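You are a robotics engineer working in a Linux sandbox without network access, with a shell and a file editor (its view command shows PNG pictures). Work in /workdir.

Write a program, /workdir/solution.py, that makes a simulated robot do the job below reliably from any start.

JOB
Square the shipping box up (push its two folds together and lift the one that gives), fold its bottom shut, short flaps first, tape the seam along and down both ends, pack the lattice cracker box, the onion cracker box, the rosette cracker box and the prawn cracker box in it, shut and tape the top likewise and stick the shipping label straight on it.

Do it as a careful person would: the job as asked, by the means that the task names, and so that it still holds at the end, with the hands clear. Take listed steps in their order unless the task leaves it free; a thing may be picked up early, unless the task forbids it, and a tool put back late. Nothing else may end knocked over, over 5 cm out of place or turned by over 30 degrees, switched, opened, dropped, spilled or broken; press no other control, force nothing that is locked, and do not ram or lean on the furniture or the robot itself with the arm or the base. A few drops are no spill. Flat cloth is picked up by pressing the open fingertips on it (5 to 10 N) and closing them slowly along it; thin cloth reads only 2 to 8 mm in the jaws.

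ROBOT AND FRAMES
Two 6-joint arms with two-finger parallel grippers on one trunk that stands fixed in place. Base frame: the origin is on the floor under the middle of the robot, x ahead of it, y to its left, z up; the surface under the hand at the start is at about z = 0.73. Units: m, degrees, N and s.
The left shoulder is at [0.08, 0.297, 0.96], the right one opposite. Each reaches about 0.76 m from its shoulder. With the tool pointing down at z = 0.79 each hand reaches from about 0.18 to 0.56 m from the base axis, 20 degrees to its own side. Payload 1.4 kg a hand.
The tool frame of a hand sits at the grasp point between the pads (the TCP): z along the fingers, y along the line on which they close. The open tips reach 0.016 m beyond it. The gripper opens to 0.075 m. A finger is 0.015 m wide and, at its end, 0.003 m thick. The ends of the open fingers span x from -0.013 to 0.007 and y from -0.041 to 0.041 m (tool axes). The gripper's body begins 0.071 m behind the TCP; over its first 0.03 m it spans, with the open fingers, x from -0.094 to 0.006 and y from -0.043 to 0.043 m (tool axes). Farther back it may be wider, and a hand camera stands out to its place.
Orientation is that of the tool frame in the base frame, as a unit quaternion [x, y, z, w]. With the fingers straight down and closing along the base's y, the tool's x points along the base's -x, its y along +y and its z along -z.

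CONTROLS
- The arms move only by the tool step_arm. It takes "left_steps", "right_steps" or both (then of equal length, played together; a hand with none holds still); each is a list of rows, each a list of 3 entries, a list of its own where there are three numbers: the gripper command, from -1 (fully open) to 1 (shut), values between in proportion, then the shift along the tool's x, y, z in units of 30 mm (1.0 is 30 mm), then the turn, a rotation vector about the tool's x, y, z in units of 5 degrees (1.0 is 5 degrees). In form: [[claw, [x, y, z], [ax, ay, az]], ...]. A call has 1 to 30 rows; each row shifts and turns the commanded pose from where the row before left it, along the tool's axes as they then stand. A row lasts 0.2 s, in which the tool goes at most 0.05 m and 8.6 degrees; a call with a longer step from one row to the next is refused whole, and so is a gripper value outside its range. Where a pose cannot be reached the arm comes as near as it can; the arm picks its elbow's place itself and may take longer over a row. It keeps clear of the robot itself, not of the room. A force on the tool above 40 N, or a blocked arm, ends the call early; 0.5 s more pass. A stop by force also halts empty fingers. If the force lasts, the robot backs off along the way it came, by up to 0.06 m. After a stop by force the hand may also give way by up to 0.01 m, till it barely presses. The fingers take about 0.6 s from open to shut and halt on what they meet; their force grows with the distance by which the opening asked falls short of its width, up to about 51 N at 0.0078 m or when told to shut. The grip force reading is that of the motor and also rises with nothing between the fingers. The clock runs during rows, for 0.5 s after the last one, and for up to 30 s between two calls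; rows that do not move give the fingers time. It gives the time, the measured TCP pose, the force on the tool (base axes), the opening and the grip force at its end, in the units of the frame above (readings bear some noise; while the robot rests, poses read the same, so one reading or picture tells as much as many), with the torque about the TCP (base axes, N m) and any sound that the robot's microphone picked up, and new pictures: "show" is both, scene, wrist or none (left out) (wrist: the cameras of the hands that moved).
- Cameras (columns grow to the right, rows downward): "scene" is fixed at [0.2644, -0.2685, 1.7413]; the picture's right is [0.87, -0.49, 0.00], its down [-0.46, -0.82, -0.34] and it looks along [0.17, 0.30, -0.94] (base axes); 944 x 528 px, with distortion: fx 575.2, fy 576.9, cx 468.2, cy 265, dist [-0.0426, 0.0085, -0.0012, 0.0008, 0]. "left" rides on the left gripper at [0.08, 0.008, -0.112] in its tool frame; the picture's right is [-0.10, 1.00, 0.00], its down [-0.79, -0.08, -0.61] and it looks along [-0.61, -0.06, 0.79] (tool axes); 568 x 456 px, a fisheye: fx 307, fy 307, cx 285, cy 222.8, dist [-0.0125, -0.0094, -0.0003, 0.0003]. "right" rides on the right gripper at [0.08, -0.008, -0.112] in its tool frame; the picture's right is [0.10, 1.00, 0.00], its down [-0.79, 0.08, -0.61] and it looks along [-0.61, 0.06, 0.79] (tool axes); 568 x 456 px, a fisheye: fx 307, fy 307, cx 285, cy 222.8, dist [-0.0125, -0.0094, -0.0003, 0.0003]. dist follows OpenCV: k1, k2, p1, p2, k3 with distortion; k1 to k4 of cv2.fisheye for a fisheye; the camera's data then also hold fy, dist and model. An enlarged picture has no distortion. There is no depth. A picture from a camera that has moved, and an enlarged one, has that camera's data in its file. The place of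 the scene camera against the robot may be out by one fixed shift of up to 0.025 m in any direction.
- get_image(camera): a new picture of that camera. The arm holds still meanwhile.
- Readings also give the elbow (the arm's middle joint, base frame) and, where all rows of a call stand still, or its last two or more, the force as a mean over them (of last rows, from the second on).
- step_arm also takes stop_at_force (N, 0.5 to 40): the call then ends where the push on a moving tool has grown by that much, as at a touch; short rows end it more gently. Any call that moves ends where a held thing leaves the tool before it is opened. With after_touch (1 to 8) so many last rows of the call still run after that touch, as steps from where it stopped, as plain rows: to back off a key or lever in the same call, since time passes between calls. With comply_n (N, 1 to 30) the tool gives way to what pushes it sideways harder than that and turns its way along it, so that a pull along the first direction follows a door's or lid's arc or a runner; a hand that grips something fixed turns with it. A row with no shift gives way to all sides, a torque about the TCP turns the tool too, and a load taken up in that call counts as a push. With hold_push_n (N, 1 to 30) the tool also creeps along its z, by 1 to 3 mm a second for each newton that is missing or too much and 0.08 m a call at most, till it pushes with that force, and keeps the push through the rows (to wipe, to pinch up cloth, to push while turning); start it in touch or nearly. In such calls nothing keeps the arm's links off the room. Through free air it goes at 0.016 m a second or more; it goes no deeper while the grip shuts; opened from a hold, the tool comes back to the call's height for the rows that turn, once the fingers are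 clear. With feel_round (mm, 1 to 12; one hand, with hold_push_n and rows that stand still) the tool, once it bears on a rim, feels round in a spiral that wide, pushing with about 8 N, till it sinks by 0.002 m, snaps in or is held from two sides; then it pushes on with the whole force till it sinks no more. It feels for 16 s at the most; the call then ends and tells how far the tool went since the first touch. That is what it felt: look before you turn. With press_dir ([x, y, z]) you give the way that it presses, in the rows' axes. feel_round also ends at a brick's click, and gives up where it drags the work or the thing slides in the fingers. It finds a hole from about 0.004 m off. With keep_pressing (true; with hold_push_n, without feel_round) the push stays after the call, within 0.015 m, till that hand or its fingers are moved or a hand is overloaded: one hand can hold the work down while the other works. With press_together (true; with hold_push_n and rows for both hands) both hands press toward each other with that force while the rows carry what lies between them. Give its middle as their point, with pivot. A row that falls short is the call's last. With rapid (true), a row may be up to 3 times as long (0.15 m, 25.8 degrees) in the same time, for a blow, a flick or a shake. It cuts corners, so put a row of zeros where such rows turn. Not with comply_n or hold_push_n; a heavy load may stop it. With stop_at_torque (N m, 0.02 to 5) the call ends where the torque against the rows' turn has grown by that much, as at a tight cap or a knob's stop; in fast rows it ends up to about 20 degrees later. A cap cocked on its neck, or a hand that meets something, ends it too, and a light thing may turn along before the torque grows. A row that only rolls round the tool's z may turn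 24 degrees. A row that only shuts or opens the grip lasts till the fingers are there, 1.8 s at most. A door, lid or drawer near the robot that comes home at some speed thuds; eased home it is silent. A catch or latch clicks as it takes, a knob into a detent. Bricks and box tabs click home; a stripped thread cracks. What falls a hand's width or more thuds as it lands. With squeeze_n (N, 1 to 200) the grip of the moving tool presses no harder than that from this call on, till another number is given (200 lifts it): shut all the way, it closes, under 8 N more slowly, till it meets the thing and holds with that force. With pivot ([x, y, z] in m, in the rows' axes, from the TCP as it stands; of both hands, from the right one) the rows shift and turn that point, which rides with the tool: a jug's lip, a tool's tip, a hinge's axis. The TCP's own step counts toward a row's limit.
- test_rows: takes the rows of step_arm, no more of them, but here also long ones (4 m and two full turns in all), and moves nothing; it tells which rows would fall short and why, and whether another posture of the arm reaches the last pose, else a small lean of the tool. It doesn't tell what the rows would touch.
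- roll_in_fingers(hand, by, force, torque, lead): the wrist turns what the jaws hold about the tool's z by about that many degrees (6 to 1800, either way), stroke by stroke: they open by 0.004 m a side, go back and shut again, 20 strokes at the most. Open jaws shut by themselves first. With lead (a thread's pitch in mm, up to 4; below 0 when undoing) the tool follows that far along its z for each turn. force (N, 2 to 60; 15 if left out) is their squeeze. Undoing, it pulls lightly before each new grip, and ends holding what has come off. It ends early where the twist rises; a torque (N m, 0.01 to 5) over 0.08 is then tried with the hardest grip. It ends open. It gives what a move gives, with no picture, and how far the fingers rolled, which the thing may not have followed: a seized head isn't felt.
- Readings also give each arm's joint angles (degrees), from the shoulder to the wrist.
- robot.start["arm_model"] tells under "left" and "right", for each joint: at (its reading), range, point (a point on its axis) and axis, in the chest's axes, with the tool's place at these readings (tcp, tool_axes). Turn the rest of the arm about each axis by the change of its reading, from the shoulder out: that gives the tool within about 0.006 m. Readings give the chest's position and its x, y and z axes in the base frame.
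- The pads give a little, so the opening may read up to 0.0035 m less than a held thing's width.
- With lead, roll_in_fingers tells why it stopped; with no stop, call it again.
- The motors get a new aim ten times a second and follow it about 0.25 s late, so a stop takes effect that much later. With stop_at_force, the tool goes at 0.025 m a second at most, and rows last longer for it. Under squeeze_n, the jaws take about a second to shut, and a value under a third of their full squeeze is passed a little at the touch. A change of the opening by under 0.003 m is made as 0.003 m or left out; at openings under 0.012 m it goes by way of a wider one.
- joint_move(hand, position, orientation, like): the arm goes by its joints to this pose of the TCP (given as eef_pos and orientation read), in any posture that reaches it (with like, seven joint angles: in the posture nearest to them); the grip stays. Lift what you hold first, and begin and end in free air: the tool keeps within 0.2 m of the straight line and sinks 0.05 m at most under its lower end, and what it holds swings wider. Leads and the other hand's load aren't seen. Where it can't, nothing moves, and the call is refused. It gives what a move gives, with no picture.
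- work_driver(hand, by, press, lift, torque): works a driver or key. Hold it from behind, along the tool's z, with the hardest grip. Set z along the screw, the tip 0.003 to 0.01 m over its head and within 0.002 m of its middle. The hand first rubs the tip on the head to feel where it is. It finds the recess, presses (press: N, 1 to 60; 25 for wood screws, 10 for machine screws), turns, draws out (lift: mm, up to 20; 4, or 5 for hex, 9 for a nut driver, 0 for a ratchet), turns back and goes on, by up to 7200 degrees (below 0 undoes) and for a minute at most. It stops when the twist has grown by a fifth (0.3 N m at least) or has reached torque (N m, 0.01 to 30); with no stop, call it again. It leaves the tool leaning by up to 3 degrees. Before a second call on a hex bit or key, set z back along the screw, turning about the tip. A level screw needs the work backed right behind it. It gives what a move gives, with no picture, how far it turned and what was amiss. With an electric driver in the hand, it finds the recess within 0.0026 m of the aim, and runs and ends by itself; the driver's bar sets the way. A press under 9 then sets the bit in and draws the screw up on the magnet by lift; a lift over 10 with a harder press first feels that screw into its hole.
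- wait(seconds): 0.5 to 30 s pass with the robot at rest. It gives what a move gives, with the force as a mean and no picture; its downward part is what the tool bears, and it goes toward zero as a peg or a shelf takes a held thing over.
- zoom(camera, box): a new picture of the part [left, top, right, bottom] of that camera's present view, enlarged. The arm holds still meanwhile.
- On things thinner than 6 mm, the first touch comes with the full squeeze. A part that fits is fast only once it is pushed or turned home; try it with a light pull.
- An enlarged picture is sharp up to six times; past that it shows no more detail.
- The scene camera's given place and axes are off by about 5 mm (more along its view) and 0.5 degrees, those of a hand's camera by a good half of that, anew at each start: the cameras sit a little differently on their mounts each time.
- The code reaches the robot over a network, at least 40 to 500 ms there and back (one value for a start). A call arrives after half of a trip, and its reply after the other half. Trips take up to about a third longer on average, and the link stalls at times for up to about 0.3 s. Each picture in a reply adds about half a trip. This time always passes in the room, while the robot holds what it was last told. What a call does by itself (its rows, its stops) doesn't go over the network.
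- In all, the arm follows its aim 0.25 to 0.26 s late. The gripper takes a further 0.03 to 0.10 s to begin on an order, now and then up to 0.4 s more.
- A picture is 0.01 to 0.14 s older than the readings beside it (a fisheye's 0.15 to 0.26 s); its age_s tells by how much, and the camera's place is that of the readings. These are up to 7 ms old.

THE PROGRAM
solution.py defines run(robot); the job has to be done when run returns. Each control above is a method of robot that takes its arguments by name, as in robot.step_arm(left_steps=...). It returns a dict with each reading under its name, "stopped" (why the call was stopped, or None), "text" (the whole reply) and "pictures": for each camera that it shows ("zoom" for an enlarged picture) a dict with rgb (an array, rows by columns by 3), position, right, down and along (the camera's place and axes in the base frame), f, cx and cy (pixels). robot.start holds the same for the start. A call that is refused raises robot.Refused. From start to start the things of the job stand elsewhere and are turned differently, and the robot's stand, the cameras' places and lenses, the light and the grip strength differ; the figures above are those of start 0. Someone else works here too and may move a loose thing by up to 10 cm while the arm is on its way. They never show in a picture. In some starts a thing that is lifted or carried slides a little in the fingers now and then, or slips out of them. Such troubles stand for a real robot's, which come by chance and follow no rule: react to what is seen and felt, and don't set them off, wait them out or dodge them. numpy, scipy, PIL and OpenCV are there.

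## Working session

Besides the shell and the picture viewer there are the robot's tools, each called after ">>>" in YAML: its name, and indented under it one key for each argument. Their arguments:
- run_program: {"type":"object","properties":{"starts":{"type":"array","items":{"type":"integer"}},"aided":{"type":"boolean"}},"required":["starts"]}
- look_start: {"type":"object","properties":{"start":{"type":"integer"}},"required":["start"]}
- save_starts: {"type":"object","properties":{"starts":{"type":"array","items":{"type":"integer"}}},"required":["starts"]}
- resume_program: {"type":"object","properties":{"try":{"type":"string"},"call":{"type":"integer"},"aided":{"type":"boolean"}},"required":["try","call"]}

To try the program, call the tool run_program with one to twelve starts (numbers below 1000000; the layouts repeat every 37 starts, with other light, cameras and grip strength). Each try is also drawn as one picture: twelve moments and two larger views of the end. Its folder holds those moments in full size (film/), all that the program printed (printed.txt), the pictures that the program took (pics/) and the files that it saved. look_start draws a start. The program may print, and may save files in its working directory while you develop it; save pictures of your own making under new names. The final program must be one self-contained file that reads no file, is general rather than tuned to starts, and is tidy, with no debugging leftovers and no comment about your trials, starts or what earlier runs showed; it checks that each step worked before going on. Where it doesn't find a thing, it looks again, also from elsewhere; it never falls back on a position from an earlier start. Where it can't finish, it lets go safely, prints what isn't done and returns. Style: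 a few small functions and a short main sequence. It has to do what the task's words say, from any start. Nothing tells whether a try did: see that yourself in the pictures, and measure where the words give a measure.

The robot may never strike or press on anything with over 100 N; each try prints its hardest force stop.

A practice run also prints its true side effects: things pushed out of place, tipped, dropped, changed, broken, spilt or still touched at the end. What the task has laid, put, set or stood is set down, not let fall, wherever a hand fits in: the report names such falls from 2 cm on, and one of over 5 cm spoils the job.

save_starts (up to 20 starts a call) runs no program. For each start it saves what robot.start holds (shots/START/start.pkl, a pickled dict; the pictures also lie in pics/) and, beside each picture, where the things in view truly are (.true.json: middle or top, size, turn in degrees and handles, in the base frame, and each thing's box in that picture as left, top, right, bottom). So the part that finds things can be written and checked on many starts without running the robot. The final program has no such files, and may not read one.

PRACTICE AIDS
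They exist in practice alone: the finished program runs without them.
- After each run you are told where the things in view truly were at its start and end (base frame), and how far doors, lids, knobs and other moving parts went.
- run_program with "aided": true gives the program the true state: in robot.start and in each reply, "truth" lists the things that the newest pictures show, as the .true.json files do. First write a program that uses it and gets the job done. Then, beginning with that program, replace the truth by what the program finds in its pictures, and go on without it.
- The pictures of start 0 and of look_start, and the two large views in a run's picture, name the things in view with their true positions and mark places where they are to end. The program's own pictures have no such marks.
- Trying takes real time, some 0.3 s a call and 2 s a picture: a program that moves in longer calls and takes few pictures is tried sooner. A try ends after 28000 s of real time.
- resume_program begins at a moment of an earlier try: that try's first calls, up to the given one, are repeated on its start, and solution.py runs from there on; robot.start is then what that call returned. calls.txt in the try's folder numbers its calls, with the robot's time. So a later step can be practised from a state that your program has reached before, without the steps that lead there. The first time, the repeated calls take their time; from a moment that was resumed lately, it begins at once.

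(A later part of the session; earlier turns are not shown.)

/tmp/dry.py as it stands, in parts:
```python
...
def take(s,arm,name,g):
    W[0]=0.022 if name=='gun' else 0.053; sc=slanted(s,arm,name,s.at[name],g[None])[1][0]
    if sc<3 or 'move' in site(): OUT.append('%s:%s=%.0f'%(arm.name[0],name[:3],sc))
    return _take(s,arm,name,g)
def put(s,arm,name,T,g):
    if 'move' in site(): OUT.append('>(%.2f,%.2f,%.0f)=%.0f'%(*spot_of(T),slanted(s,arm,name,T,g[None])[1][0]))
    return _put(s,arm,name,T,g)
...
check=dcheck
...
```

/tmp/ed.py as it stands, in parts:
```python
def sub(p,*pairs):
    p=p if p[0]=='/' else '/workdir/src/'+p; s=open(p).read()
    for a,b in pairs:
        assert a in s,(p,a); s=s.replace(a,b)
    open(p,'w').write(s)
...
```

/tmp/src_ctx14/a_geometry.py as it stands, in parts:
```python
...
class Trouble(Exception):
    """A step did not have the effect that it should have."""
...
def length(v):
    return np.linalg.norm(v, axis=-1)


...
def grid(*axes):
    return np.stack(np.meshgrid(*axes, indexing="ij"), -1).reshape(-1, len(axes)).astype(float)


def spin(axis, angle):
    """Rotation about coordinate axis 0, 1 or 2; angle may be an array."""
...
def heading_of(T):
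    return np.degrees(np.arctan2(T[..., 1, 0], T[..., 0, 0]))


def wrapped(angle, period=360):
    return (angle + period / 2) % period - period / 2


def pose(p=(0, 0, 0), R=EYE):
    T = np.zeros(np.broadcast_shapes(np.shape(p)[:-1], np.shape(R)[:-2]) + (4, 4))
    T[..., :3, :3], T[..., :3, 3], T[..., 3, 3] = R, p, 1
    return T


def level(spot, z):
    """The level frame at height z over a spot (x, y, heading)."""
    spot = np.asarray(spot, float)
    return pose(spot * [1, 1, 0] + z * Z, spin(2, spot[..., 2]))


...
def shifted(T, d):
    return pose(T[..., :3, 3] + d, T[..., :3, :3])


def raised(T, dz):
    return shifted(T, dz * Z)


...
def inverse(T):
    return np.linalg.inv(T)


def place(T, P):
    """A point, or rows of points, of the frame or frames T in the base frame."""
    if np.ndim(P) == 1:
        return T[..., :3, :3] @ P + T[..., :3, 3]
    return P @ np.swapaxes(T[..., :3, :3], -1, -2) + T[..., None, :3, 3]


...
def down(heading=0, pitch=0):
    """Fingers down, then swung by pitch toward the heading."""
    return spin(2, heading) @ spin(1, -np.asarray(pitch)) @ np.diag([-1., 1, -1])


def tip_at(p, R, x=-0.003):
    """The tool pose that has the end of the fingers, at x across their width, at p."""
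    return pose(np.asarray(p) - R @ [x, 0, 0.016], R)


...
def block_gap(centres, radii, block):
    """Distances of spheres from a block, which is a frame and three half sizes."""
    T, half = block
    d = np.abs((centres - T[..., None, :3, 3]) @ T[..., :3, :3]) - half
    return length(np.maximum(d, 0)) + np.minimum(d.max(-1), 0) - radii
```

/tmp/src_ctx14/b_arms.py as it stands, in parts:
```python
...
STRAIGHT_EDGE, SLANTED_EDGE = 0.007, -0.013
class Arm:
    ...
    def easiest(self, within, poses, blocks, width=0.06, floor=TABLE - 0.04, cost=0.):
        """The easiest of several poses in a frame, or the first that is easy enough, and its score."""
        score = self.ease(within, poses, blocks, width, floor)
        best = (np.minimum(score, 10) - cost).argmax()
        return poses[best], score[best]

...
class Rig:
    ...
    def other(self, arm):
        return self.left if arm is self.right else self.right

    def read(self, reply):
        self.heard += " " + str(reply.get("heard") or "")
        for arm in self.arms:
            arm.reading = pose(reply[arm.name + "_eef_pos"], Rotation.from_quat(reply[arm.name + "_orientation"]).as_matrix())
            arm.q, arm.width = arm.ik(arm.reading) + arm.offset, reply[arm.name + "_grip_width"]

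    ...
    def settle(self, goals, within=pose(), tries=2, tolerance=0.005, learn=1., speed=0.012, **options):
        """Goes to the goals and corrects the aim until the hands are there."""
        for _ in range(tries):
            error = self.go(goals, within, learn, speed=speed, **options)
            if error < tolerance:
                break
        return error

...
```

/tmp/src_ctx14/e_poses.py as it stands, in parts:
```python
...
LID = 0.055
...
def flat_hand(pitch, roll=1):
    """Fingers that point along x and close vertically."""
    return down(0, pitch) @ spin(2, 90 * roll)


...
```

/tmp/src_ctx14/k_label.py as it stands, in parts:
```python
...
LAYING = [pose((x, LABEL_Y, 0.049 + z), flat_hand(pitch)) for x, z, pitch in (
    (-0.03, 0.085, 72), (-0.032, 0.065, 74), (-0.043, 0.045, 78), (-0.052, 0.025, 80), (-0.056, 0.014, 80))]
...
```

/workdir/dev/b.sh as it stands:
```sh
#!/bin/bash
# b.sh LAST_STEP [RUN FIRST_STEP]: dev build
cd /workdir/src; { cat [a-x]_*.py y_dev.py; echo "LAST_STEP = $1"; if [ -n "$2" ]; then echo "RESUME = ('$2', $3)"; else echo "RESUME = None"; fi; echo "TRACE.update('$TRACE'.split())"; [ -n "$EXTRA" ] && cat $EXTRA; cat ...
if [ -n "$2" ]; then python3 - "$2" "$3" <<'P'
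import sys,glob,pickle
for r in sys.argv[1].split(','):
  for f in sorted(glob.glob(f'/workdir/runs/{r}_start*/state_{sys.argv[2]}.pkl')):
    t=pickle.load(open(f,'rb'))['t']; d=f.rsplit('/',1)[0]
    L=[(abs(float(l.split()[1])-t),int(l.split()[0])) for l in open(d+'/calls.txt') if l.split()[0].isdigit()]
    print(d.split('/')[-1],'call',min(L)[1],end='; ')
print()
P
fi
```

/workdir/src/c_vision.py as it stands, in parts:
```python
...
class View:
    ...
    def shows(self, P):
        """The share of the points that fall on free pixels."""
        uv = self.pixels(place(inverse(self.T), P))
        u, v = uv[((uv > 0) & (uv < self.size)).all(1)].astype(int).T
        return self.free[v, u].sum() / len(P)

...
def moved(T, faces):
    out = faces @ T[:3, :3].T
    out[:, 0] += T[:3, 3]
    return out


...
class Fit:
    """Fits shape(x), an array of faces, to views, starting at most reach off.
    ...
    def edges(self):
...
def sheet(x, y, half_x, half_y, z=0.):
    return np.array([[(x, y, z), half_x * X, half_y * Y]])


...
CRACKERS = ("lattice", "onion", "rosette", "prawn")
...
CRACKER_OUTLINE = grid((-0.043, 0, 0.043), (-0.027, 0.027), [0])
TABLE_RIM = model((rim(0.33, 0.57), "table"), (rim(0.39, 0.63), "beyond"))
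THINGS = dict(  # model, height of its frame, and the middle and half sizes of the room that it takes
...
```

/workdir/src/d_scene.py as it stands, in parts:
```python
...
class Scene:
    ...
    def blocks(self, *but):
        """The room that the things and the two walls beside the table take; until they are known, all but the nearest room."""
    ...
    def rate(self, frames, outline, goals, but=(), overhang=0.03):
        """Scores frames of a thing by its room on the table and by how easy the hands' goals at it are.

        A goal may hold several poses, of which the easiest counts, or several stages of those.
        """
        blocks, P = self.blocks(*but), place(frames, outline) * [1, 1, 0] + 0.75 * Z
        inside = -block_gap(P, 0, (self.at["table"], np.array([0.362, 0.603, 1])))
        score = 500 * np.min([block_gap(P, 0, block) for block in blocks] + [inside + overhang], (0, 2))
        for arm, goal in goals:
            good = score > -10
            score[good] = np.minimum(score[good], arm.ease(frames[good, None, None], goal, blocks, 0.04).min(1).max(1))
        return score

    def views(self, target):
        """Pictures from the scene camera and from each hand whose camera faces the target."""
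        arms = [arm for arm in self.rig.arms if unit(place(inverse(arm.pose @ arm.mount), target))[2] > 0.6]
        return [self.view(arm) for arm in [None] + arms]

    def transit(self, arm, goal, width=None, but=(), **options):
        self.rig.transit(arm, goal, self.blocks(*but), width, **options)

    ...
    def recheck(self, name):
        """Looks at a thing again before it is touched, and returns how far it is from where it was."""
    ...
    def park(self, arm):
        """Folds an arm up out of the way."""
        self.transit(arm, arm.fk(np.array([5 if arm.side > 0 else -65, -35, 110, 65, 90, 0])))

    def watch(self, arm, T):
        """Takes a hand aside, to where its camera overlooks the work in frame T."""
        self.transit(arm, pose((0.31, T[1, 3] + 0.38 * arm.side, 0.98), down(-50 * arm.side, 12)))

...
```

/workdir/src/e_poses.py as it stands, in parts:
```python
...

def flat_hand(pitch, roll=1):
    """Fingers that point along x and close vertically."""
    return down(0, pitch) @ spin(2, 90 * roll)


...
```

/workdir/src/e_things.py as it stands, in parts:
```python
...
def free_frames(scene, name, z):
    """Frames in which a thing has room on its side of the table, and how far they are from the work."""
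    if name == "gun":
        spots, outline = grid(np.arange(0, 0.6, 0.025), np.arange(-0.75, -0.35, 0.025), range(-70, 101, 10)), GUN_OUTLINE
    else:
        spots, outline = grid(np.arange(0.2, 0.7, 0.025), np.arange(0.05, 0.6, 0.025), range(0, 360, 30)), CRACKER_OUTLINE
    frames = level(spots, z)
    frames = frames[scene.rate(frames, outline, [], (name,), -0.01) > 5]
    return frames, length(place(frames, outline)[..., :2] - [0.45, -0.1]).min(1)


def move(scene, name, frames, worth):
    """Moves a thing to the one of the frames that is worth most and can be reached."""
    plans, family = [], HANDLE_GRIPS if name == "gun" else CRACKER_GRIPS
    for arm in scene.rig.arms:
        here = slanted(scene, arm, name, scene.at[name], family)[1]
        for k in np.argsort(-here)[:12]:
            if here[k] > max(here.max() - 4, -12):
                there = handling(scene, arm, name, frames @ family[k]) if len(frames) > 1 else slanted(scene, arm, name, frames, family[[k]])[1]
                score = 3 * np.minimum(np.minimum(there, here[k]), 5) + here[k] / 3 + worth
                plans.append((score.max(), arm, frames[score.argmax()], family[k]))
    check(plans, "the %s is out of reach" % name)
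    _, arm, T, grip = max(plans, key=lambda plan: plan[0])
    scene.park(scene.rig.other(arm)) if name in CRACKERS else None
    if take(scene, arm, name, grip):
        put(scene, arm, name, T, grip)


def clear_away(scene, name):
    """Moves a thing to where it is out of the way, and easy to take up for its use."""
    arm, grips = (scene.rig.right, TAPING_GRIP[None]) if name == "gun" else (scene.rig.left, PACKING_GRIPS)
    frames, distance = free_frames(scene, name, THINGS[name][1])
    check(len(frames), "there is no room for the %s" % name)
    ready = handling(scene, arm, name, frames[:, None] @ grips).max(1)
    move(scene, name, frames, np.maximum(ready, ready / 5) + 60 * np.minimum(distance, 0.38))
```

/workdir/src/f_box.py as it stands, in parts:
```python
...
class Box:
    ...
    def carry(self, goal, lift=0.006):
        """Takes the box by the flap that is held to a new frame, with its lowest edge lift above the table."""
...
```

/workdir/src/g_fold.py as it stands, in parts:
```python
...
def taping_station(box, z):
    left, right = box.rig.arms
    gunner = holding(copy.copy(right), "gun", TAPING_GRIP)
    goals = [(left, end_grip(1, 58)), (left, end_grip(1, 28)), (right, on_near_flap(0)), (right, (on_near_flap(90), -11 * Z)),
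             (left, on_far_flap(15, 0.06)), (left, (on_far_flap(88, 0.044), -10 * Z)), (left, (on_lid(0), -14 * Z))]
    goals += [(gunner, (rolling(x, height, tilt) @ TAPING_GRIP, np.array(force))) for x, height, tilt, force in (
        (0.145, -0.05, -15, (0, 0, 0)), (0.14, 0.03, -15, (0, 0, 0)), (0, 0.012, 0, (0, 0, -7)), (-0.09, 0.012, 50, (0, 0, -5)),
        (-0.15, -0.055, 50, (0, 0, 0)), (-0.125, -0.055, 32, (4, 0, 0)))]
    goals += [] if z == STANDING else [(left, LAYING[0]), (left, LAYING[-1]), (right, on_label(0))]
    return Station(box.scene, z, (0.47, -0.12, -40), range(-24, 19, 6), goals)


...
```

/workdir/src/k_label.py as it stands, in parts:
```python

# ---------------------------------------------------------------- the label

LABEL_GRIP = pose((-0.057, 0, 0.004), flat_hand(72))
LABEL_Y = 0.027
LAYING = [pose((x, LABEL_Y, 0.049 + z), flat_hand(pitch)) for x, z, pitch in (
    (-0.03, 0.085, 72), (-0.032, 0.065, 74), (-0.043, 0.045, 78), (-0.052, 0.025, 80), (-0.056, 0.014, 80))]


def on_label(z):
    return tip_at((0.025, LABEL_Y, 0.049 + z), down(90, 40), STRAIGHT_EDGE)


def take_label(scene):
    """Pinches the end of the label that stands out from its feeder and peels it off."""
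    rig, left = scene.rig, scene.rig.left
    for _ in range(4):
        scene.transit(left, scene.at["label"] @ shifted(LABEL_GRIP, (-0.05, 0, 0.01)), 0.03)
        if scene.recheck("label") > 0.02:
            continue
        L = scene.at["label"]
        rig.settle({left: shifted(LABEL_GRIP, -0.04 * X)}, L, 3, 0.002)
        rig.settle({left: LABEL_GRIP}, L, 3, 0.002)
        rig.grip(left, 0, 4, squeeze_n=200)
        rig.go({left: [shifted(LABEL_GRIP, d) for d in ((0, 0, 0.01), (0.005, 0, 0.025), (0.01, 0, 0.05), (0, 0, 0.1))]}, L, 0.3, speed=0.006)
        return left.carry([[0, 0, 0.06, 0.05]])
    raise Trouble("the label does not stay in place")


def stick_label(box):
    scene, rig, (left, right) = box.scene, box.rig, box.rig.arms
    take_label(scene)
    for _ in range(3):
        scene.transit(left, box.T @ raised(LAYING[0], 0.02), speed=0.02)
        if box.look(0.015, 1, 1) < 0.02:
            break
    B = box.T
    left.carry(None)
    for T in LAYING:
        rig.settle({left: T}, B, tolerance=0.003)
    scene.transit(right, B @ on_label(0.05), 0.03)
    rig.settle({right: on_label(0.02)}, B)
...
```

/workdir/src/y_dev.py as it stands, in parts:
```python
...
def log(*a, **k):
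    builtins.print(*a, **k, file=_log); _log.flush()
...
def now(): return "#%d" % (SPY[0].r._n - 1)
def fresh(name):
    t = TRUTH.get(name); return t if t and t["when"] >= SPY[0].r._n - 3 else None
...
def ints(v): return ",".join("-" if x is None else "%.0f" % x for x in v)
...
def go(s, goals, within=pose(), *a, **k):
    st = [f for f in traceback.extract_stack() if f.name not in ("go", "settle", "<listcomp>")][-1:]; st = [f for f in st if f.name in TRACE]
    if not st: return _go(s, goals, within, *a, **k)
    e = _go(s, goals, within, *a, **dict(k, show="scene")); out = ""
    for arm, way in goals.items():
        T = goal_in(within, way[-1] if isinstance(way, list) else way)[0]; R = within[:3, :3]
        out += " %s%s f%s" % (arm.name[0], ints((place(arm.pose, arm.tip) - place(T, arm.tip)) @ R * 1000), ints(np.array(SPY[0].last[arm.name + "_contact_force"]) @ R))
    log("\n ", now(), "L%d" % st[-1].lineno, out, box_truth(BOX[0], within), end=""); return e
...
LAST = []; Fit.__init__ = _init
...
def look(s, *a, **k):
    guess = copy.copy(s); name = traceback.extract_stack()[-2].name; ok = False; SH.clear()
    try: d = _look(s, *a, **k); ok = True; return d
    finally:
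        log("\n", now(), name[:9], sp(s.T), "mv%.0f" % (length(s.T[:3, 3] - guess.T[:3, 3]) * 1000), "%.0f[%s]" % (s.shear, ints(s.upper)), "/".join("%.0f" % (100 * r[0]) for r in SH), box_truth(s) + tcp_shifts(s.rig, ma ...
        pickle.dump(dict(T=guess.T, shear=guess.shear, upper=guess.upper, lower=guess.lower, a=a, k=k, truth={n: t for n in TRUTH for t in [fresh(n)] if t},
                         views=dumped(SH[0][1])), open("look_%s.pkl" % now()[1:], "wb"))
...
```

```bash
cd /workdir; cat > /tmp/e2.py <<'E'
exec(open('/tmp/ed.py').read())
sub('e_things.py',
('''    return frames, length(place(frames, outline)[..., :2] - [0.45, -0.1]).min(1)''',
'''    P = place(frames, outline)
    inside = -block_gap(P, 0, (scene.at["table"], TABLE_TOP)).max(1)
    return frames, 60 * np.minimum(length(P[..., :2] - [0.45, -0.1]).min(1), 0.36) + 40 * np.minimum(inside, 0.08)'''),
('and how far they are from the work."""','scored by how far they are from the work and the edges."""'),
('frames, distance = free_frames','frames, score = free_frames'),(' + 60 * np.minimum(distance, 0.38))',' + score)'),
('''    scene.park(scene.rig.other(arm)) if name in CRACKERS else None
    if take(scene, arm, name, grip):
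        put(scene, arm, name, T, grip)
''','''    if name in CRACKERS:
        scene.park(scene.rig.other(arm))
    if take(scene, arm, name, grip):
        put(scene, arm, name, T, grip)
    if name in CRACKERS and arm.side < 0:
        scene.park(arm)
'''))
sub('d_scene.py',('np.array([0.362, 0.603, 1])','TABLE_TOP'),
('''        self.transit(arm, pose((0.31, T[1, 3] + 0.38 * arm.side, 0.98), down(-50 * arm.side, 12)))''',
'''        x, y, pitch = grid((0.31, 0.27), (0.38, 0.33, 0.28), (12, 0)).T
        poses = pose(np.c_[x, T[1, 3] + y * arm.side, 0.98 + 0 * x], down(-50 * arm.side, pitch))
        self.transit(arm, arm.easiest(pose(), poses, self.blocks())[0])'''))
sub('c_vision.py',('TABLE_RIM =','TABLE_TOP = np.array([0.362, 0.603, 1])\nTABLE_RIM ='))
sub('g_fold.py',('[(left, LAYING[0]), (left, LAYING[-1]), (right, on_label(0))]','[(left, laying(1)[:, None]), (right, on_label(0.025, 0))]'))
open('/workdir/src/k_label.py','w').write('''

# ---------------------------------------------------------------- the label

LABEL_Y = 0.027


def laying(roll):
    """The hand's poses that lay the hanging label on the box, and that back away from it."""
    return np.array([pose((x, LABEL_Y, 0.049 + z), flat_hand(pitch, roll)) for x, z, pitch in (
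        (-0.03, 0.085, 72), (-0.032, 0.065, 74), (-0.043, 0.045, 78), (-0.052, 0.025, 80), (-0.056, 0.014, 80),
        (-0.085, 0.014, 80), (-0.1, 0.03, 72))])


def on_label(x, z):
    return tip_at((x, LABEL_Y, 0.049 + z), down(90, 40), STRAIGHT_EDGE)


def label_in(scene, T, reach):
    """Looks for the label about a frame; returns its spot in that frame, if it shows."""
    fit = Fit(lambda x: moved(T @ level(x, 0), sheet(0, 0, 0.057, 0.038)), ["label"], np.zeros(3), (reach, reach, 500 * reach),
              scene.views(T[:3, 3]), reach, 0.008)
    return fit.x if fit.share > 0.55 else None


def take_label(scene):
    """Pinches the end of the label that stands out from its feeder and peels it off; returns the hand's roll."""
    rig, left = scene.rig, scene.rig.left
    for _ in range(4):
        pitch, roll = grid((72, 64), (1, -1)).T
        grips = pose((-0.057, 0, 0.004), flat_hand(pitch, roll))
        ease = [left.ease(scene.at["label"], T, scene.blocks("label"), 0.03) for T in (grips, shifted(grips, -0.05 * X), raised(grips, 0.1))]
        best = (np.minimum(np.min(ease, 0), 8) + roll).argmax()
        grip = grips[best]
        scene.transit(left, scene.at["label"] @ shifted(grip, (-0.05, 0, 0.01)), 0.03)
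        if scene.recheck("label") > 0.02:
            continue
        L = scene.at["label"]
        rig.settle({left: shifted(grip, -0.04 * X)}, L, 3, 0.002)
        rig.settle({left: grip}, L, 3, 0.002)
        rig.grip(left, 0, 4, squeeze_n=200)
        rig.go({left: [shifted(grip, d) for d in ((0, 0, 0.01), (0.005, 0, 0.025), (0.01, 0, 0.05), (0, 0, 0.1))]}, L, 0.3, speed=0.006)
        left.carry([[0, 0, 0.06, 0.05]])
        return roll[best]
    raise Trouble("the label does not stay in place")


def stick_label(box):
    scene, rig, (left, right) = box.scene, box.rig, box.rig.arms
    scene.watch(right, box.T)
    way = laying(take_label(scene))
    for _ in range(3):
        scene.transit(left, box.T @ raised(way[0], 0.02), speed=0.02)
        if box.look(0.015, 1, 1) < 0.02:
            break
    B = box.T
    left.carry(None)
    for T in way[:5]:
        rig.settle({left: T}, B, tolerance=0.003)
    scene.transit(right, B @ on_label(0.025, 0.05), 0.03)
    rig.settle({right: on_label(0.025, 0.02)}, B)
    rig.go({right: (on_label(0.025, 0), -8 * Z)}, B, 0.5, touching=[right], speed=0.008)
    rig.grip(left, 0.012)
    rig.go({left: list(way[5:])}, B, 0.3, speed=0.006)
    scene.park(left)
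    for x in (0.04, 0, -0.04):
        rig.go({right: (on_label(x, 0), -7 * Z)}, B, 0.5, touching=[right], speed=0.008)
    rig.go({right: [right.pose, raised(right.pose, 0.05)]}, speed=0.015)
    scene.watch(right, B)
    box.look(0.015, 1, 1)
    spot = label_in(scene, box.T @ pose((0, LABEL_Y, LID)), 0.015)
    check(spot is not None and abs(spot[2]) < 8, "the label does not lie straight on the box")
''')
sub('e_poses.py',('return down(0, pitch) @ spin(2, 90 * roll)','return down(0, pitch) @ spin(2, 90 * np.asarray(roll))'),('def flat_hand(pitch, roll=1):','def flat_hand(pitch, roll):'))
open('/workdir/src/y_dev.py','a').write('''_label_in = label_in
def label_in(scene, T, reach):
    r = _label_in(scene, T, reach); t = fresh("shipping label"); log("\\n", now(), "label_in", r, "%.2f" % LAST[0].share, t and (ints(place(inverse(T), np.array(t["centre"])) * 1000), "%.0f" % wrapped(t["yaw"] + 90 - heading_of(T), 180)), end=""); return r
''')
E
python3 /tmp/e2.py; cd /tmp; (timeout 560 python3 dry.py 10 12 16 23 31 > d1.txt 2>&1 &  timeout 560 python3 dry.py 25 30 34 35 36 > d2.txt 2>&1; wait); sed -E 's/fold_short_flaps>(square|take|leave):[0-9]+ [rl]J[0-9] -?[0-9]+;? ?//g' d1.txt d2.txt | cut -c1-600
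```

```text
10 TROUBLE stick_label: the label does not lie straight on the box 56s r:gun=8 >(0.35,-0.67,20)=8 slide:(0.46,-0.27,-96)=6
    stick_label>take_label:1906 lT 1
12 TROUBLE stick_label: the label does not lie straight on the box 53s r:gun=8 >(0.40,-0.60,30)=8
    
16 TROUBLE stick_label: the label does not lie straight on the box 46s r:gun=8 >(0.35,-0.60,30)=8 r:gun=8 >(0.35,-0.60,30)=8 slide:(0.40,-0.22,-118)=1
    
23 TROUBLE stick_label: the label does not lie straight on the box 62s r:gun=8 >(0.00,-0.65,-30)=8 l:ros=5 >(0.65,0.15,-30)=8 slide:(0.37,-0.27,-128)=6 fold_l(0.43,-0.15,-46)=5
    
31 TROUBLE stick_label: the label does not lie straight on the box 74s r:gun=6 >(0.00,-0.72,-30)=8 l:ros=8 >(0.55,0.05,-90)=8 slide:(0.27,-0.26,-146)=-1 l:lat=7 >(0.52,0.20,60)=8 fold_l(0.38,-0.18,-64)=5
    stand_up:1510 lT -1; stand_up:1510 lx -1; tape_seam>tape:1725 arms -0; tape_seam>tape:1718 lJ3 -2; tape_seam>tape:1740 lJ3 -4
25 TROUBLE stick_label: the label does not lie straight on the box 25s r:gun=8 >(0.48,-0.60,40)=8 l:pra=1
    tape_seam>tape:1718 lJ3 -6; tape_seam>tape:1740 lJ3 -3
30 TROUBLE stick_label: the label does not lie straight on the box 35s l:ros=-0 >(0.60,0.30,120)=8
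    
34 TROUBLE stick_label: the label does not lie straight on the box 41s l:ros=-3 >(0.67,0.20,150)=7 turn_o(0.42,-0.11,-66)=3 l:oni=3 l:lat=5 >(0.55,0.08,-30)=7 l:pra=8 >(0.67,0.20,150)=8 fold_l(0.45,-0.11,-40)=4
    
35 TROUBLE stick_label: the label does not lie straight on the box 53s r:gun=8 >(0.40,-0.65,30)=8 l:ros=-7 >(0.62,0.28,120)=3
    move>take:1173 lx -3; move>take:1174 lx -0; move>take:1183 lx 1; 
36 TROUBLE stick_label: the label does not lie straight on the box 72s l:ros=8 >(0.60,0.25,150)=8 l:pra=8 >(0.55,0.18,150)=8 l:lat=1 fold_l(0.38,-0.18,-64)=5
    fold_short_flaps>square:1532 rT -9; fold_short_flaps>square:1532 rx -9; fold_short_flaps>square:1537 rx -2; tape_seam>tape:1725 arms -0; tape_seam>tape:1718 lJ3 -2; tape_seam>tape:1740 lJ3 -4
```

```bash
cd /workdir; dev/b.sh 12
```

```text
(no output)
```

>>> run_program:
  starts: [37,38,43,44,46,53,55,59,62,65,67,72]
  aided: true

```text
start 37: the program did not end by itself; ended at 138 s after 72 calls; force stops 0; side effects: none; picture: runs/103_start37/film.png
truly, at the start (base frame, m): shipping box middle [0.4, -0.038, 0.732], turned -90.0 degrees; lattice cracker box middle [0.329, 0.128, 0.749], turned 60.0 degrees; shipping box inside top [0.355, -0.038, 0.813], turned -90.0 degrees; onion cracker box middle [0.285, 0.36, 0.749], turned -170.0 degrees; rosette cracker box middle [0.394, 0.35, 0.749], turned -1.0 degrees; prawn cracker box middle [0.42, 0.261, 0.749], turned 22.0 degrees; shipping label middle [0.525, 0.212, 0.805], turned -90.0 degrees; shipping box left bottom flap middle [0.313, -0.008, 0.738], turned to 0.0 degrees (shut 90.0, open 0.0); shipping box front bottom flap middle [0.309, -0.038, 0.732], turned to 0.0 degrees (shut 90.0, open 0.0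); shipping box left wall middle [0.4, -0.008, 0.738], turned to 2.0 degrees (shut 90.0, open 0.0); label feeder middle [0.551, 0.212, 0.767], turned -90.0 degrees; shipping box back bottom flap middle [0.309, -0.198, 0.741], turned to 0.0 degrees (shut 90.0, open 0.0); shipping box left top flap middle [0.487, -0.008, 0.738], turned to 0.0 degrees (shut 90.0, open 0.0); shipping box front top flap middle [0.491, -0.038, 0.732], turned to 0.0 degrees (shut 90.0, open 0.0); shipping box back wall middle [0.4, -0.198, 0.741], turned to 178.0 degrees (shut 90.0, open 0.0); shipping box back top flap middle [0.491, -0.198, 0.741], turned to 0.0 degrees (shut 90.0, open 0.0)
truly, at the end (base frame, m): lattice cracker box middle [0.329, 0.128, 0.749], turned 60.0 degrees; shipping box inside top [0.355, -0.038, 0.813], turned -90.0 degrees; onion cracker box middle [0.285, 0.36, 0.749], turned -170.0 degrees; rosette cracker box middle [0.394, 0.35, 0.749], turned -1.0 degrees; prawn cracker box middle [0.42, 0.261, 0.749], turned 22.0 degrees; shipping label middle [0.525, 0.212, 0.805], turned -90.0 degrees; red tape gun middle [0.433, -0.543, 0.759], turned 29.0 degrees; shipping box right wall middle [0.4, -0.228, 0.735], turned to 2.0 degrees (shut 90.0, open 0.0); shipping box right bottom flap middle [0.313, -0.228, 0.735], turned to -0.0 degrees (shut 90.0, open 0.0); shipping box back wall middle [0.4, -0.198, 0.741], turned to 178.0 degrees (shut 90.0, open 0.0); shipping box back bottom flap middle [0.309, -0.198, 0.741], turned to 0.0 degrees (shut 90.0, open 0.0); shipping box back top flap middle [0.491, -0.198, 0.741], turned to 0.0 degrees (shut 90.0, open 0.0); label feeder middle [0.551, 0.212, 0.767], turned -90.0 degrees
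truly, parts that move: shipping box left bottom flap turns from 90 (shut) to 0 (open) degrees: 0 at the start, 0 to 0 on the way, 0 at the end; shipping box front bottom flap turns from 90 (shut) to 0 (open) degrees: 0 at the start, 0 to 0 on the way, 0 at the end; shipping box left wall turns from 90 (shut) to 0 (open) degrees: 2 at the start, 2 to 2 on the way, 2 at the end; shipping box back bottom flap turns from 90 (shut) to 0 (open) degrees: 0 at the start, 0 to 0 on the way, 0 at the end; shipping box left top flap turns from 90 (shut) to 0 (open) degrees: 0 at the start, 0 to 0 on the way, 0 at the end; shipping box front top flap turns from 90 (shut) to 0 (open) degrees: 0 at the start, 0 to 0 on the way, 0 at the end; shipping box back wall turns from 90 (shut) to 0 (open) degrees: 178 at the start, 178 to 178 on the way, 178 at the end; shipping box back top flap turns from 90 (shut) to 0 (open) degrees: 0 at the start, 0 to 0 on the way, 0 at the end

start 38: the program did not end by itself; ended at 130 s after 72 calls; force stops 0; side effects: none; picture: runs/103_start38/film.png
truly, at the start (base frame, m): shipping box middle [0.327, -0.093, 0.732], turned -70.0 degrees; lattice cracker box middle [0.273, 0.194, 0.749], turned -102.0 degrees; shipping box inside top [0.285, -0.108, 0.813], turned -70.0 degrees; onion cracker box middle [0.317, 0.377, 0.749], turned 155.0 degrees; rosette cracker box middle [0.4, 0.124, 0.749], turned 132.0 degrees; prawn cracker box middle [0.57, 0.305, 0.749], turned -126.0 degrees; shipping label middle [0.514, 0.154, 0.805], turned -88.0 degrees; shipping box left wall middle [0.317, -0.064, 0.738], turned to 2.0 degrees (shut 90.0, open 0.0); shipping box left bottom flap middle [0.235, -0.094, 0.738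], turned to 0.0 degrees (shut 90.0, open 0.0); shipping box front bottom flap middle [0.241, -0.124, 0.732], turned to 0.0 degrees (shut 90.0, open 0.0); shipping box left top flap middle [0.399, -0.035, 0.738], turned to 0.0 degrees (shut 90.0, open 0.0); shipping box front top flap middle [0.413, -0.062, 0.732], turned to 0.0 degrees (shut 90.0, open 0.0); shipping box back wall middle [0.381, -0.243, 0.741], turned to 178.0 degrees (shut 90.0, open 0.0); shipping box back bottom flap middle [0.295, -0.274, 0.741], turned to 0.0 degrees (shut 90.0, open 0.0); label feeder middle [0.54, 0.155, 0.767], turned -88.0 degrees; shipping box back top flap middle [0.467, -0.212, 0.741], turned to 0.0 degrees (shut 90.0, open 0.0)
truly, at the end (base frame, m): shipping box middle [0.325, -0.087, 0.732], turned -71.0 degrees; lattice cracker box middle [0.273, 0.194, 0.749], turned -102.0 degrees; shipping box inside top [0.283, -0.102, 0.813], turned -71.0 degrees; onion cracker box middle [0.317, 0.377, 0.749], turned 155.0 degrees; rosette cracker box middle [0.4, 0.124, 0.749], turned 132.0 degrees; prawn cracker box middle [0.57, 0.305, 0.749], turned -126.0 degrees; shipping label middle [0.514, 0.154, 0.805], turned -88.0 degrees; red tape gun middle [0.43, -0.524, 0.759], turned 31.0 degrees; shipping box right bottom flap middle [0.305, -0.295, 0.735], turned to -0.0 degrees (shut 90.0, open 0.0); shipping box right wall middle [0.388, -0.266, 0.735], turned to 2.0 degrees (shut 90.0, open 0.0); shipping box back bottom flap middle [0.292, -0.268, 0.741], turned to 0.0 degrees (shut 90.0, open 0.0); shipping box back wall middle [0.378, -0.238, 0.741], turned to 178.0 degrees (shut 90.0, open 0.0); shipping box back top flap middle [0.464, -0.208, 0.741], turned to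 0.0 degrees (shut 90.0, open 0.0); label feeder middle [0.54, 0.155, 0.767], turned -88.0 degrees
truly, parts that move: shipping box left wall turns from 90 (shut) to 0 (open) degrees: 2 at the start, 2 to 2 on the way, 2 at the end; shipping box left bottom flap turns from 90 (shut) to 0 (open) degrees: 0 at the start, 0 to 0 on the way, 0 at the end; shipping box front bottom flap turns from 90 (shut) to 0 (open) degrees: 0 at the start, 0 to 0 on the way, 0 at the end; shipping box left top flap turns from 90 (shut) to 0 (open) degrees: 0 at the start, 0 to 0 on the way, 0 at the end; shipping box front top flap turns from 90 (shut) to 0 (open) degrees: 0 at the start, 0 to 0 on the way, 0 at the end; shipping box back wall turns from 90 (shut) to 0 (open) degrees: 178 at the start, 178 to 178 on the way, 178 at the end; shipping box back bottom flap turns from 90 (shut) to 0 (open) degrees: 0 at the start, 0 to 0 on the way, 0 at the end; shipping box back top flap turns from 90 (shut) to 0 (open) degrees: 0 at the start, 0 to 0 on the way, 0 at the end

start 43: the program did not end by itself; ended at 103 s after 57 calls; force stops 0; side effects: none; picture: runs/103_start43/film.png
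truly, at the start (base frame, m): lattice cracker box middle [0.333, 0.018, 0.749], turned -116.0 degrees; shipping box inside top [0.32, -0.213, 0.813], turned -164.0 degrees; onion cracker box middle [0.468, 0.074, 0.749], turned -124.0 degrees; rosette cracker box middle [0.457, -0.051, 0.749], turned -135.0 degrees; prawn cracker box middle [0.656, -0.026, 0.749], turned 165.0 degrees; shipping label middle [0.562, -0.119, 0.805], turned -130.0 degrees; shipping box left wall middle [0.361, -0.247, 0.738], turned to 2.0 degrees (shut 90.0, open 0.0); shipping box left bottom flap middle [0.338, -0.163, 0.738], turned to 0.0 degrees (shut 90.0, open 0.0); shipping box front bottom flap middle [0.308, -0.168, 0.732], turned to 0.0 degrees (shut 90.0, open 0.0); shipping box left top flap middle [0.385, -0.332, 0.738], turned to 0.0 degrees (shut 90.0, open 0.0); shipping box front top flap middle [0.357, -0.344, 0.732], turned to 0.0 degrees (shut 90.0, open 0.0); shipping box back wall middle [0.178, -0.299, 0.741], turned to 178.0 degrees (shut 90.0, open 0.0); shipping box back bottom flap middle [0.154, -0.211, 0.741], turned to 0.0 degrees (shut 90.0, open 0.0); shipping box back top flap middle [0.203, -0.387, 0.741], turned to 0.0 degrees (shut 90.0, open 0.0); shipping box right bottom flap middle [0.126, -0.223, 0.735], turned to -0.0 degrees (shut 90.0, open 0.0); label feeder middle [0.582, -0.136, 0.767], turned -130.0 degrees
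truly, at the end (base frame, m): shipping box middle [0.332, -0.256, 0.732], turned -164.0 degrees; lattice cracker box middle [0.333, 0.018, 0.749], turned -116.0 degrees; shipping box inside top [0.32, -0.213, 0.813], turned -164.0 degrees; onion cracker box middle [0.468, 0.074, 0.749], turned -124.0 degrees; rosette cracker box middle [0.457, -0.051, 0.749], turned -135.0 degrees; prawn cracker box middle [0.656, -0.026, 0.749], turned 165.0 degrees; shipping label middle [0.562, -0.119, 0.805], turned -130.0 degrees; red tape gun middle [0.037, -0.524, 0.759], turned -14.0 degrees; shipping box back top flap middle [0.203, -0.387, 0.741], turned to 0.0 degrees (shut 90.0, open 0.0); shipping box back wall middle [0.178, -0.299, 0.741], turned to 178.0 degrees (shut 90.0, open 0.0); leaflet middle [0.472, -0.601, 0.863], turned -136.0 degrees; shipping box front top flap middle [0.357, -0.344, 0.732], turned to 0.0 degrees (shut 90.0, open 0.0); shipping box back bottom flap middle [0.154, -0.211, 0.741], turned to 0.0 degrees (shut 90.0, open 0.0); shipping box left top flap middle [0.385, -0.332, 0.738], turned to 0.0 degrees (shut 90.0, open 0.0)
truly, parts that move: shipping box left wall turns from 90 (shut) to 0 (open) degrees: 2 at the start, 2 to 2 on the way, 2 at the end; shipping box left bottom flap turns from 90 (shut) to 0 (open) degrees: 0 at the start, 0 to 0 on the way, 0 at the end; shipping box front bottom flap turns from 90 (shut) to 0 (open) degrees: 0 at the start, 0 to 0 on the way, 0 at the end; shipping box left top flap turns from 90 (shut) to 0 (open) degrees: 0 at the start, 0 to 0 on the way, 0 at the end; shipping box front top flap turns from 90 (shut) to 0 (open) degrees: 0 at the start, 0 to 0 on the way, 0 at the end; shipping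 box back wall turns from 90 (shut) to 0 (open) degrees: 178 at the start, 178 to 178 on the way, 178 at the end; shipping box back bottom flap turns from 90 (shut) to 0 (open) degrees: 0 at the start, 0 to 0 on the way, 0 at the end; shipping box back top flap turns from 90 (shut) to 0 (open) degrees: 0 at the start, 0 to 0 on the way, 0 at the end

start 44: the program ran to its end; ended at 1149 s after 567 calls; force stops 0; side effects: none; picture: runs/103_start44/film.png
truly, at the start (base frame, m): shipping box middle [0.463, -0.043, 0.732], turned -126.0 degrees; lattice cracker box middle [0.281, 0.165, 0.749], turned 89.0 degrees; shipping box inside top [0.427, -0.017, 0.813], turned -126.0 degrees; onion cracker box middle [0.279, 0.308, 0.749], turned 77.0 degrees; rosette cracker box middle [0.432, 0.175, 0.749], turned -72.0 degrees; prawn cracker box middle [0.408, 0.31, 0.749], turned -113.0 degrees; shipping label middle [0.552, 0.203, 0.805], turned -100.0 degrees; shipping box back bottom flap middle [0.296, -0.12, 0.741], turned to 0.0 degrees (shut 90.0, open 0.0); shipping box right bottom flap middle [0.282, -0.147, 0.735], turned to -0.0 degrees (shut 90.0, open 0.0); shipping box front bottom flap middle [0.389, 0.01, 0.732], turned to 0.0 degrees (shut 90.0, open 0.0); shipping box left bottom flap middle [0.41, 0.032, 0.738], turned to 0.0 degrees (shut 90.0, open 0.0); shipping box back wall middle [0.37, -0.173, 0.741], turned to 178.0 degrees (shut 90.0, open 0.0); shipping box left wall middle [0.481, -0.019, 0.738], turned to 2.0 degrees (shut 90.0, open 0.0); label feeder middle [0.577, 0.198, 0.767], turned -100.0 degrees; shipping box back top flap middle [0.444, -0.226, 0.741], turned to 0.0 degrees (shut 90.0, open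 0.0); shipping box front top flap middle [0.538, -0.097, 0.732], turned to 0.0 degrees (shut 90.0, open 0.0)
truly, at the end (base frame, m): shipping box middle [0.3, 0.06, 0.782], turned 131.0 degrees; lattice cracker box middle [0.43, 0.09, 0.794], turned 134.0 degrees; shipping box inside top [0.361, 0.114, 0.738], turned 131.0 degrees; onion cracker box middle [0.378, 0.048, 0.756], turned -45.0 degrees; rosette cracker box middle [0.32, 0.326, 0.749], turned 87.0 degrees; shipping label middle [0.552, 0.203, 0.805], turned -100.0 degrees; shipping box right top flap middle [0.266, 0.224, 0.847], turned to -64.5 degrees (shut 90.0, open 0.0); shipping box back top flap middle [0.427, 0.165, 0.874], turned to -1.4 degrees (shut 90.0, open 0.0); shipping box front top flap middle [0.301, 0.06, 0.874], turned to 1.0 degrees (shut 90.0, open 0.0); shipping box right wall middle [0.289, 0.196, 0.782], turned to 91.9 degrees (shut 90.0, open 0.0); shipping box back wall middle [0.426, 0.164, 0.782], turned to 88.1 degrees (shut 90.0, open 0.0); shipping box right bottom flap middle [0.315, 0.164, 0.736], turned to 90.3 degrees (shut 90.0, open 0.0); shipping box left top flap middle [0.438, 0.027, 0.87], turned to -1.3 degrees (shut 90.0, open 0.0); shipping box back bottom flap middle [0.396, 0.137, 0.732], turned to 90.0 degrees (shut 90.0, open 0.0); shipping box front bottom flap middle [0.331, 0.087, 0.732], turned to 90.0 degrees (shut 90.0, open 0.0); shipping box left wall middle [0.437, 0.028, 0.782], turned to 91.9 degrees (shut 90.0, open 0.0)
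truly, parts that move: shipping box back bottom flap turns from 90 (shut) to 0 (open) degrees: 0 at the start, -7.2 to 90.3 on the way, 90 at the end; shipping box right bottom flap turns from 90 (shut) to 0 (open) degrees: -0 at the start, -0 to 156.1 on the way, 90.3 at the end; shipping box front bottom flap turns from 90 (shut) to 0 (open) degrees: 0 at the start, -3.7 to 90.4 on the way, 90 at the end; shipping box left bottom flap turns from 90 (shut) to 0 (open) degrees: 0 at the start, -1.6 to 165.5 on the way, 89.7 at the end; shipping box back wall turns from 90 (shut) to 0 (open) degrees: 178 at the start, 71.3 to 178 on the way, 88.1 at the end; shipping box left wall turns from 90 (shut) to 0 (open) degrees: 2 at the start, 2 to 108.7 on the way, 91.9 at the end; shipping box back top flap turns from 90 (shut) to 0 (open) degrees: 0 at the start, -2.4 to 2.2 on the way, -1.4 at the end; shipping box front top flap turns from 90 (shut) to 0 (open) degrees: 0 at the start, -4.1 to 10.6 on the way, 1 at the end

start 46: the program did not end by itself; ended at 179 s after 98 calls; force stops 2, the hardest at 49 N; side effects: none; picture: runs/103_start46/film.png
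truly, at the start (base frame, m): shipping box middle [0.46, -0.169, 0.732], turned -108.0 degrees; lattice cracker box middle [0.551, 0.015, 0.749], turned -160.0 degrees; shipping box inside top [0.417, -0.156, 0.813], turned -108.0 degrees; onion cracker box middle [0.649, 0.267, 0.749], turned 136.0 degrees; rosette cracker box middle [0.613, 0.101, 0.749], turned -60.0 degrees; prawn cracker box middle [0.752, 0.114, 0.749], turned -6.0 degrees; shipping label middle [0.718, -0.053, 0.805], turned -123.0 degrees; shipping box left bottom flap middle [0.386, -0.114, 0.738], turned to 0.0 degrees (shut 90.0, open 0.0); shipping box front bottom flap middle [0.373, -0.141, 0.732], turned to 0.0 degrees (shut 90.0, open 0.0); shipping box left wall middle [0.469, -0.141, 0.738], turned to 2.0 degrees (shut 90.0, open 0.0); shipping box back bottom flap middle [0.324, -0.293, 0.741], turned to 0.0 degrees (shut 90.0, open 0.0); shipping box back wall middle [0.411, -0.321, 0.741], turned to 178.0 degrees (shut 90.0, open 0.0); shipping box left top flap middle [0.552, -0.167, 0.738], turned to 0.0 degrees (shut 90.0, open 0.0); shipping box front top flap middle [0.547, -0.197, 0.732], turned to 0.0 degrees (shut 90.0, open 0.0); shipping box back top flap middle [0.498, -0.349, 0.741], turned to 0.0 degrees (shut 90.0, open 0.0); red tape gun middle [0.248, -0.459, 0.759], turned -22.0 degrees
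truly, at the end (base frame, m): shipping box middle [0.46, -0.169, 0.732], turned -108.0 degrees; lattice cracker box middle [0.652, 0.188, 0.749], turned 147.0 degrees; shipping box inside top [0.417, -0.156, 0.813], turned -108.0 degrees; onion cracker box middle [0.649, 0.267, 0.749], turned 136.0 degrees; rosette cracker box middle [0.613, 0.101, 0.749], turned -60.0 degrees; prawn cracker box middle [0.752, 0.114, 0.749], turned -6.0 degrees; shipping label middle [0.718, -0.053, 0.805], turned -123.0 degrees; label feeder middle [0.739, -0.068, 0.767], turned -123.0 degrees; red tape gun middle [0.244, -0.464, 0.759], turned -16.0 degrees; shipping box left top flap middle [0.552, -0.167, 0.738], turned to 0.0 degrees (shut 90.0, open 0.0); shipping box left wall middle [0.469, -0.141, 0.738], turned to 2.0 degrees (shut 90.0, open 0.0); shipping box front top flap middle [0.547, -0.197, 0.732], turned to 0.0 degrees (shut 90.0, open 0.0); shipping box left bottom flap middle [0.386, -0.114, 0.738], turned to 0.0 degrees (shut 90.0, open 0.0); shipping box front bottom flap middle [0.373, -0.141, 0.732], turned to 0.0 degrees (shut 90.0, open 0.0); shipping box right bottom flap middle [0.318, -0.323, 0.735], turned to -0.0 degrees (shut 90.0, open 0.0); shipping box back bottom flap middle [0.324, -0.293, 0.741], turned to 0.0 degrees (shut 90.0, open 0.0)
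truly, parts that move: shipping box left bottom flap turns from 90 (shut) to 0 (open) degrees: 0 at the start, 0 to 0 on the way, 0 at the end; shipping box front bottom flap turns from 90 (shut) to 0 (open) degrees: 0 at the start, 0 to 0 on the way, 0 at the end; shipping box left wall turns from 90 (shut) to 0 (open) degrees: 2 at the start, 2 to 2 on the way, 2 at the end; shipping box back bottom flap turns from 90 (shut) to 0 (open) degrees: 0 at the start, 0 to 0 on the way, 0 at the end; shipping box back wall turns from 90 (shut) to 0 (open) degrees: 178 at the start, 178 to 178 on the way, 178 at the end; shipping box left top flap turns from 90 (shut) to 0 (open) degrees: 0 at the start, 0 to 0 on the way, 0 at the end; shipping box front top flap turns from 90 (shut) to 0 (open) degrees: 0 at the start, 0 to 0 on the way, 0 at the end; shipping box back top flap turns from 90 (shut) to 0 (open) degrees: 0 at the start, 0 to 0 on the way, 0 at the end

start 53: the program ran to its end; ended at 556 s after 235 calls; force stops 0; side effects: none; picture: runs/103_start53/film.png
truly, at the start (base frame, m): shipping box middle [0.419, -0.076, 0.732], turned -100.0 degrees; lattice cracker box middle [0.259, 0.132, 0.749], turned -89.0 degrees; shipping box inside top [0.375, -0.069, 0.813], turned -100.0 degrees; onion cracker box middle [0.344, 0.238, 0.749], turned 90.0 degrees; rosette cracker box middle [0.404, 0.138, 0.749], turned 12.0 degrees; prawn cracker box middle [0.35, 0.397, 0.749], turned -116.0 degrees; shipping label middle [0.568, 0.187, 0.805], turned -93.0 degrees; shipping box left bottom flap middle [0.338, -0.032, 0.738], turned to 0.0 degrees (shut 90.0, open 0.0); shipping box front bottom flap middle [0.329, -0.061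, 0.732], turned to 0.0 degrees (shut 90.0, open 0.0); shipping box left wall middle [0.424, -0.046, 0.738], turned to 2.0 degrees (shut 90.0, open 0.0); shipping box back bottom flap middle [0.301, -0.218, 0.741], turned to 0.0 degrees (shut 90.0, open 0.0); shipping box back wall middle [0.391, -0.234, 0.741], turned to 178.0 degrees (shut 90.0, open 0.0); shipping box left top flap middle [0.51, -0.061, 0.738], turned to 0.0 degrees (shut 90.0, open 0.0); shipping box front top flap middle [0.509, -0.092, 0.732], turned to 0.0 degrees (shut 90.0, open 0.0); shipping box back top flap middle [0.481, -0.249, 0.741], turned to 0.0 degrees (shut 90.0, open 0.0); label feeder middle [0.594, 0.186, 0.767], turned -93.0 degrees
truly, at the end (base frame, m): shipping box middle [0.446, -0.172, 0.732], turned -118.0 degrees; lattice cracker box middle [0.259, 0.132, 0.749], turned -89.0 degrees; shipping box inside top [0.407, -0.151, 0.814], turned -118.0 degrees; onion cracker box middle [0.344, 0.238, 0.749], turned 90.0 degrees; rosette cracker box middle [0.404, 0.138, 0.749], turned 12.0 degrees; prawn cracker box middle [0.35, 0.397, 0.749], turned -116.0 degrees; shipping label middle [0.568, 0.187, 0.805], turned -93.0 degrees; shipping box back wall middle [0.371, -0.313, 0.741], turned to 178.0 degrees (shut 90.0, open 0.0); shipping box back bottom flap middle [0.29, -0.27, 0.741], turned to 0.0 degrees (shut 90.0, open 0.0); shipping box back top flap middle [0.451, -0.357, 0.741], turned to 0.5 degrees (shut 90.0, open 0.0); shipping box left wall middle [0.461, -0.146, 0.738], turned to 2.0 degrees (shut 90.0, open 0.0); shipping box left bottom flap middle [0.384, -0.104, 0.738], turned to 0.4 degrees (shut 90.0, open 0.0); leaflet middle [0.71, -0.13, 0.863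], turned -80.0 degrees; shipping box left top flap middle [0.538, -0.187, 0.738], turned to 0.0 degrees (shut 90.0, open 0.0); red tape gun middle [0.423, -0.547, 0.759], turned 22.0 degrees; shipping box front bottom flap middle [0.366, -0.129, 0.732], turned to -0.0 degrees (shut 90.0, open 0.0)
truly, parts that move: shipping box left bottom flap turns from 90 (shut) to 0 (open) degrees: 0 at the start, 0 to 0.4 on the way, 0.4 at the end; shipping box front bottom flap turns from 90 (shut) to 0 (open) degrees: 0 at the start, 0 to 0 on the way, -0 at the end; shipping box left wall turns from 90 (shut) to 0 (open) degrees: 2 at the start, 2 to 2 on the way, 2 at the end; shipping box back bottom flap turns from 90 (shut) to 0 (open) degrees: 0 at the start, 0 to 0 on the way, 0 at the end; shipping box back wall turns from 90 (shut) to 0 (open) degrees: 178 at the start, 178 to 178 on the way, 178 at the end; shipping box left top flap turns from 90 (shut) to 0 (open) degrees: 0 at the start, 0 to 0 on the way, 0 at the end; shipping box front top flap turns from 90 (shut) to 0 (open) degrees: 0 at the start, 0 to 0 on the way, 0 at the end; shipping box back top flap turns from 90 (shut) to 0 (open) degrees: 0 at the start, 0 to 0.5 on the way, 0.5 at the end

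start 55: the program did not end by itself; ended at 164 s after 91 calls; force stops 0; side effects: none; picture: runs/103_start55/film.png
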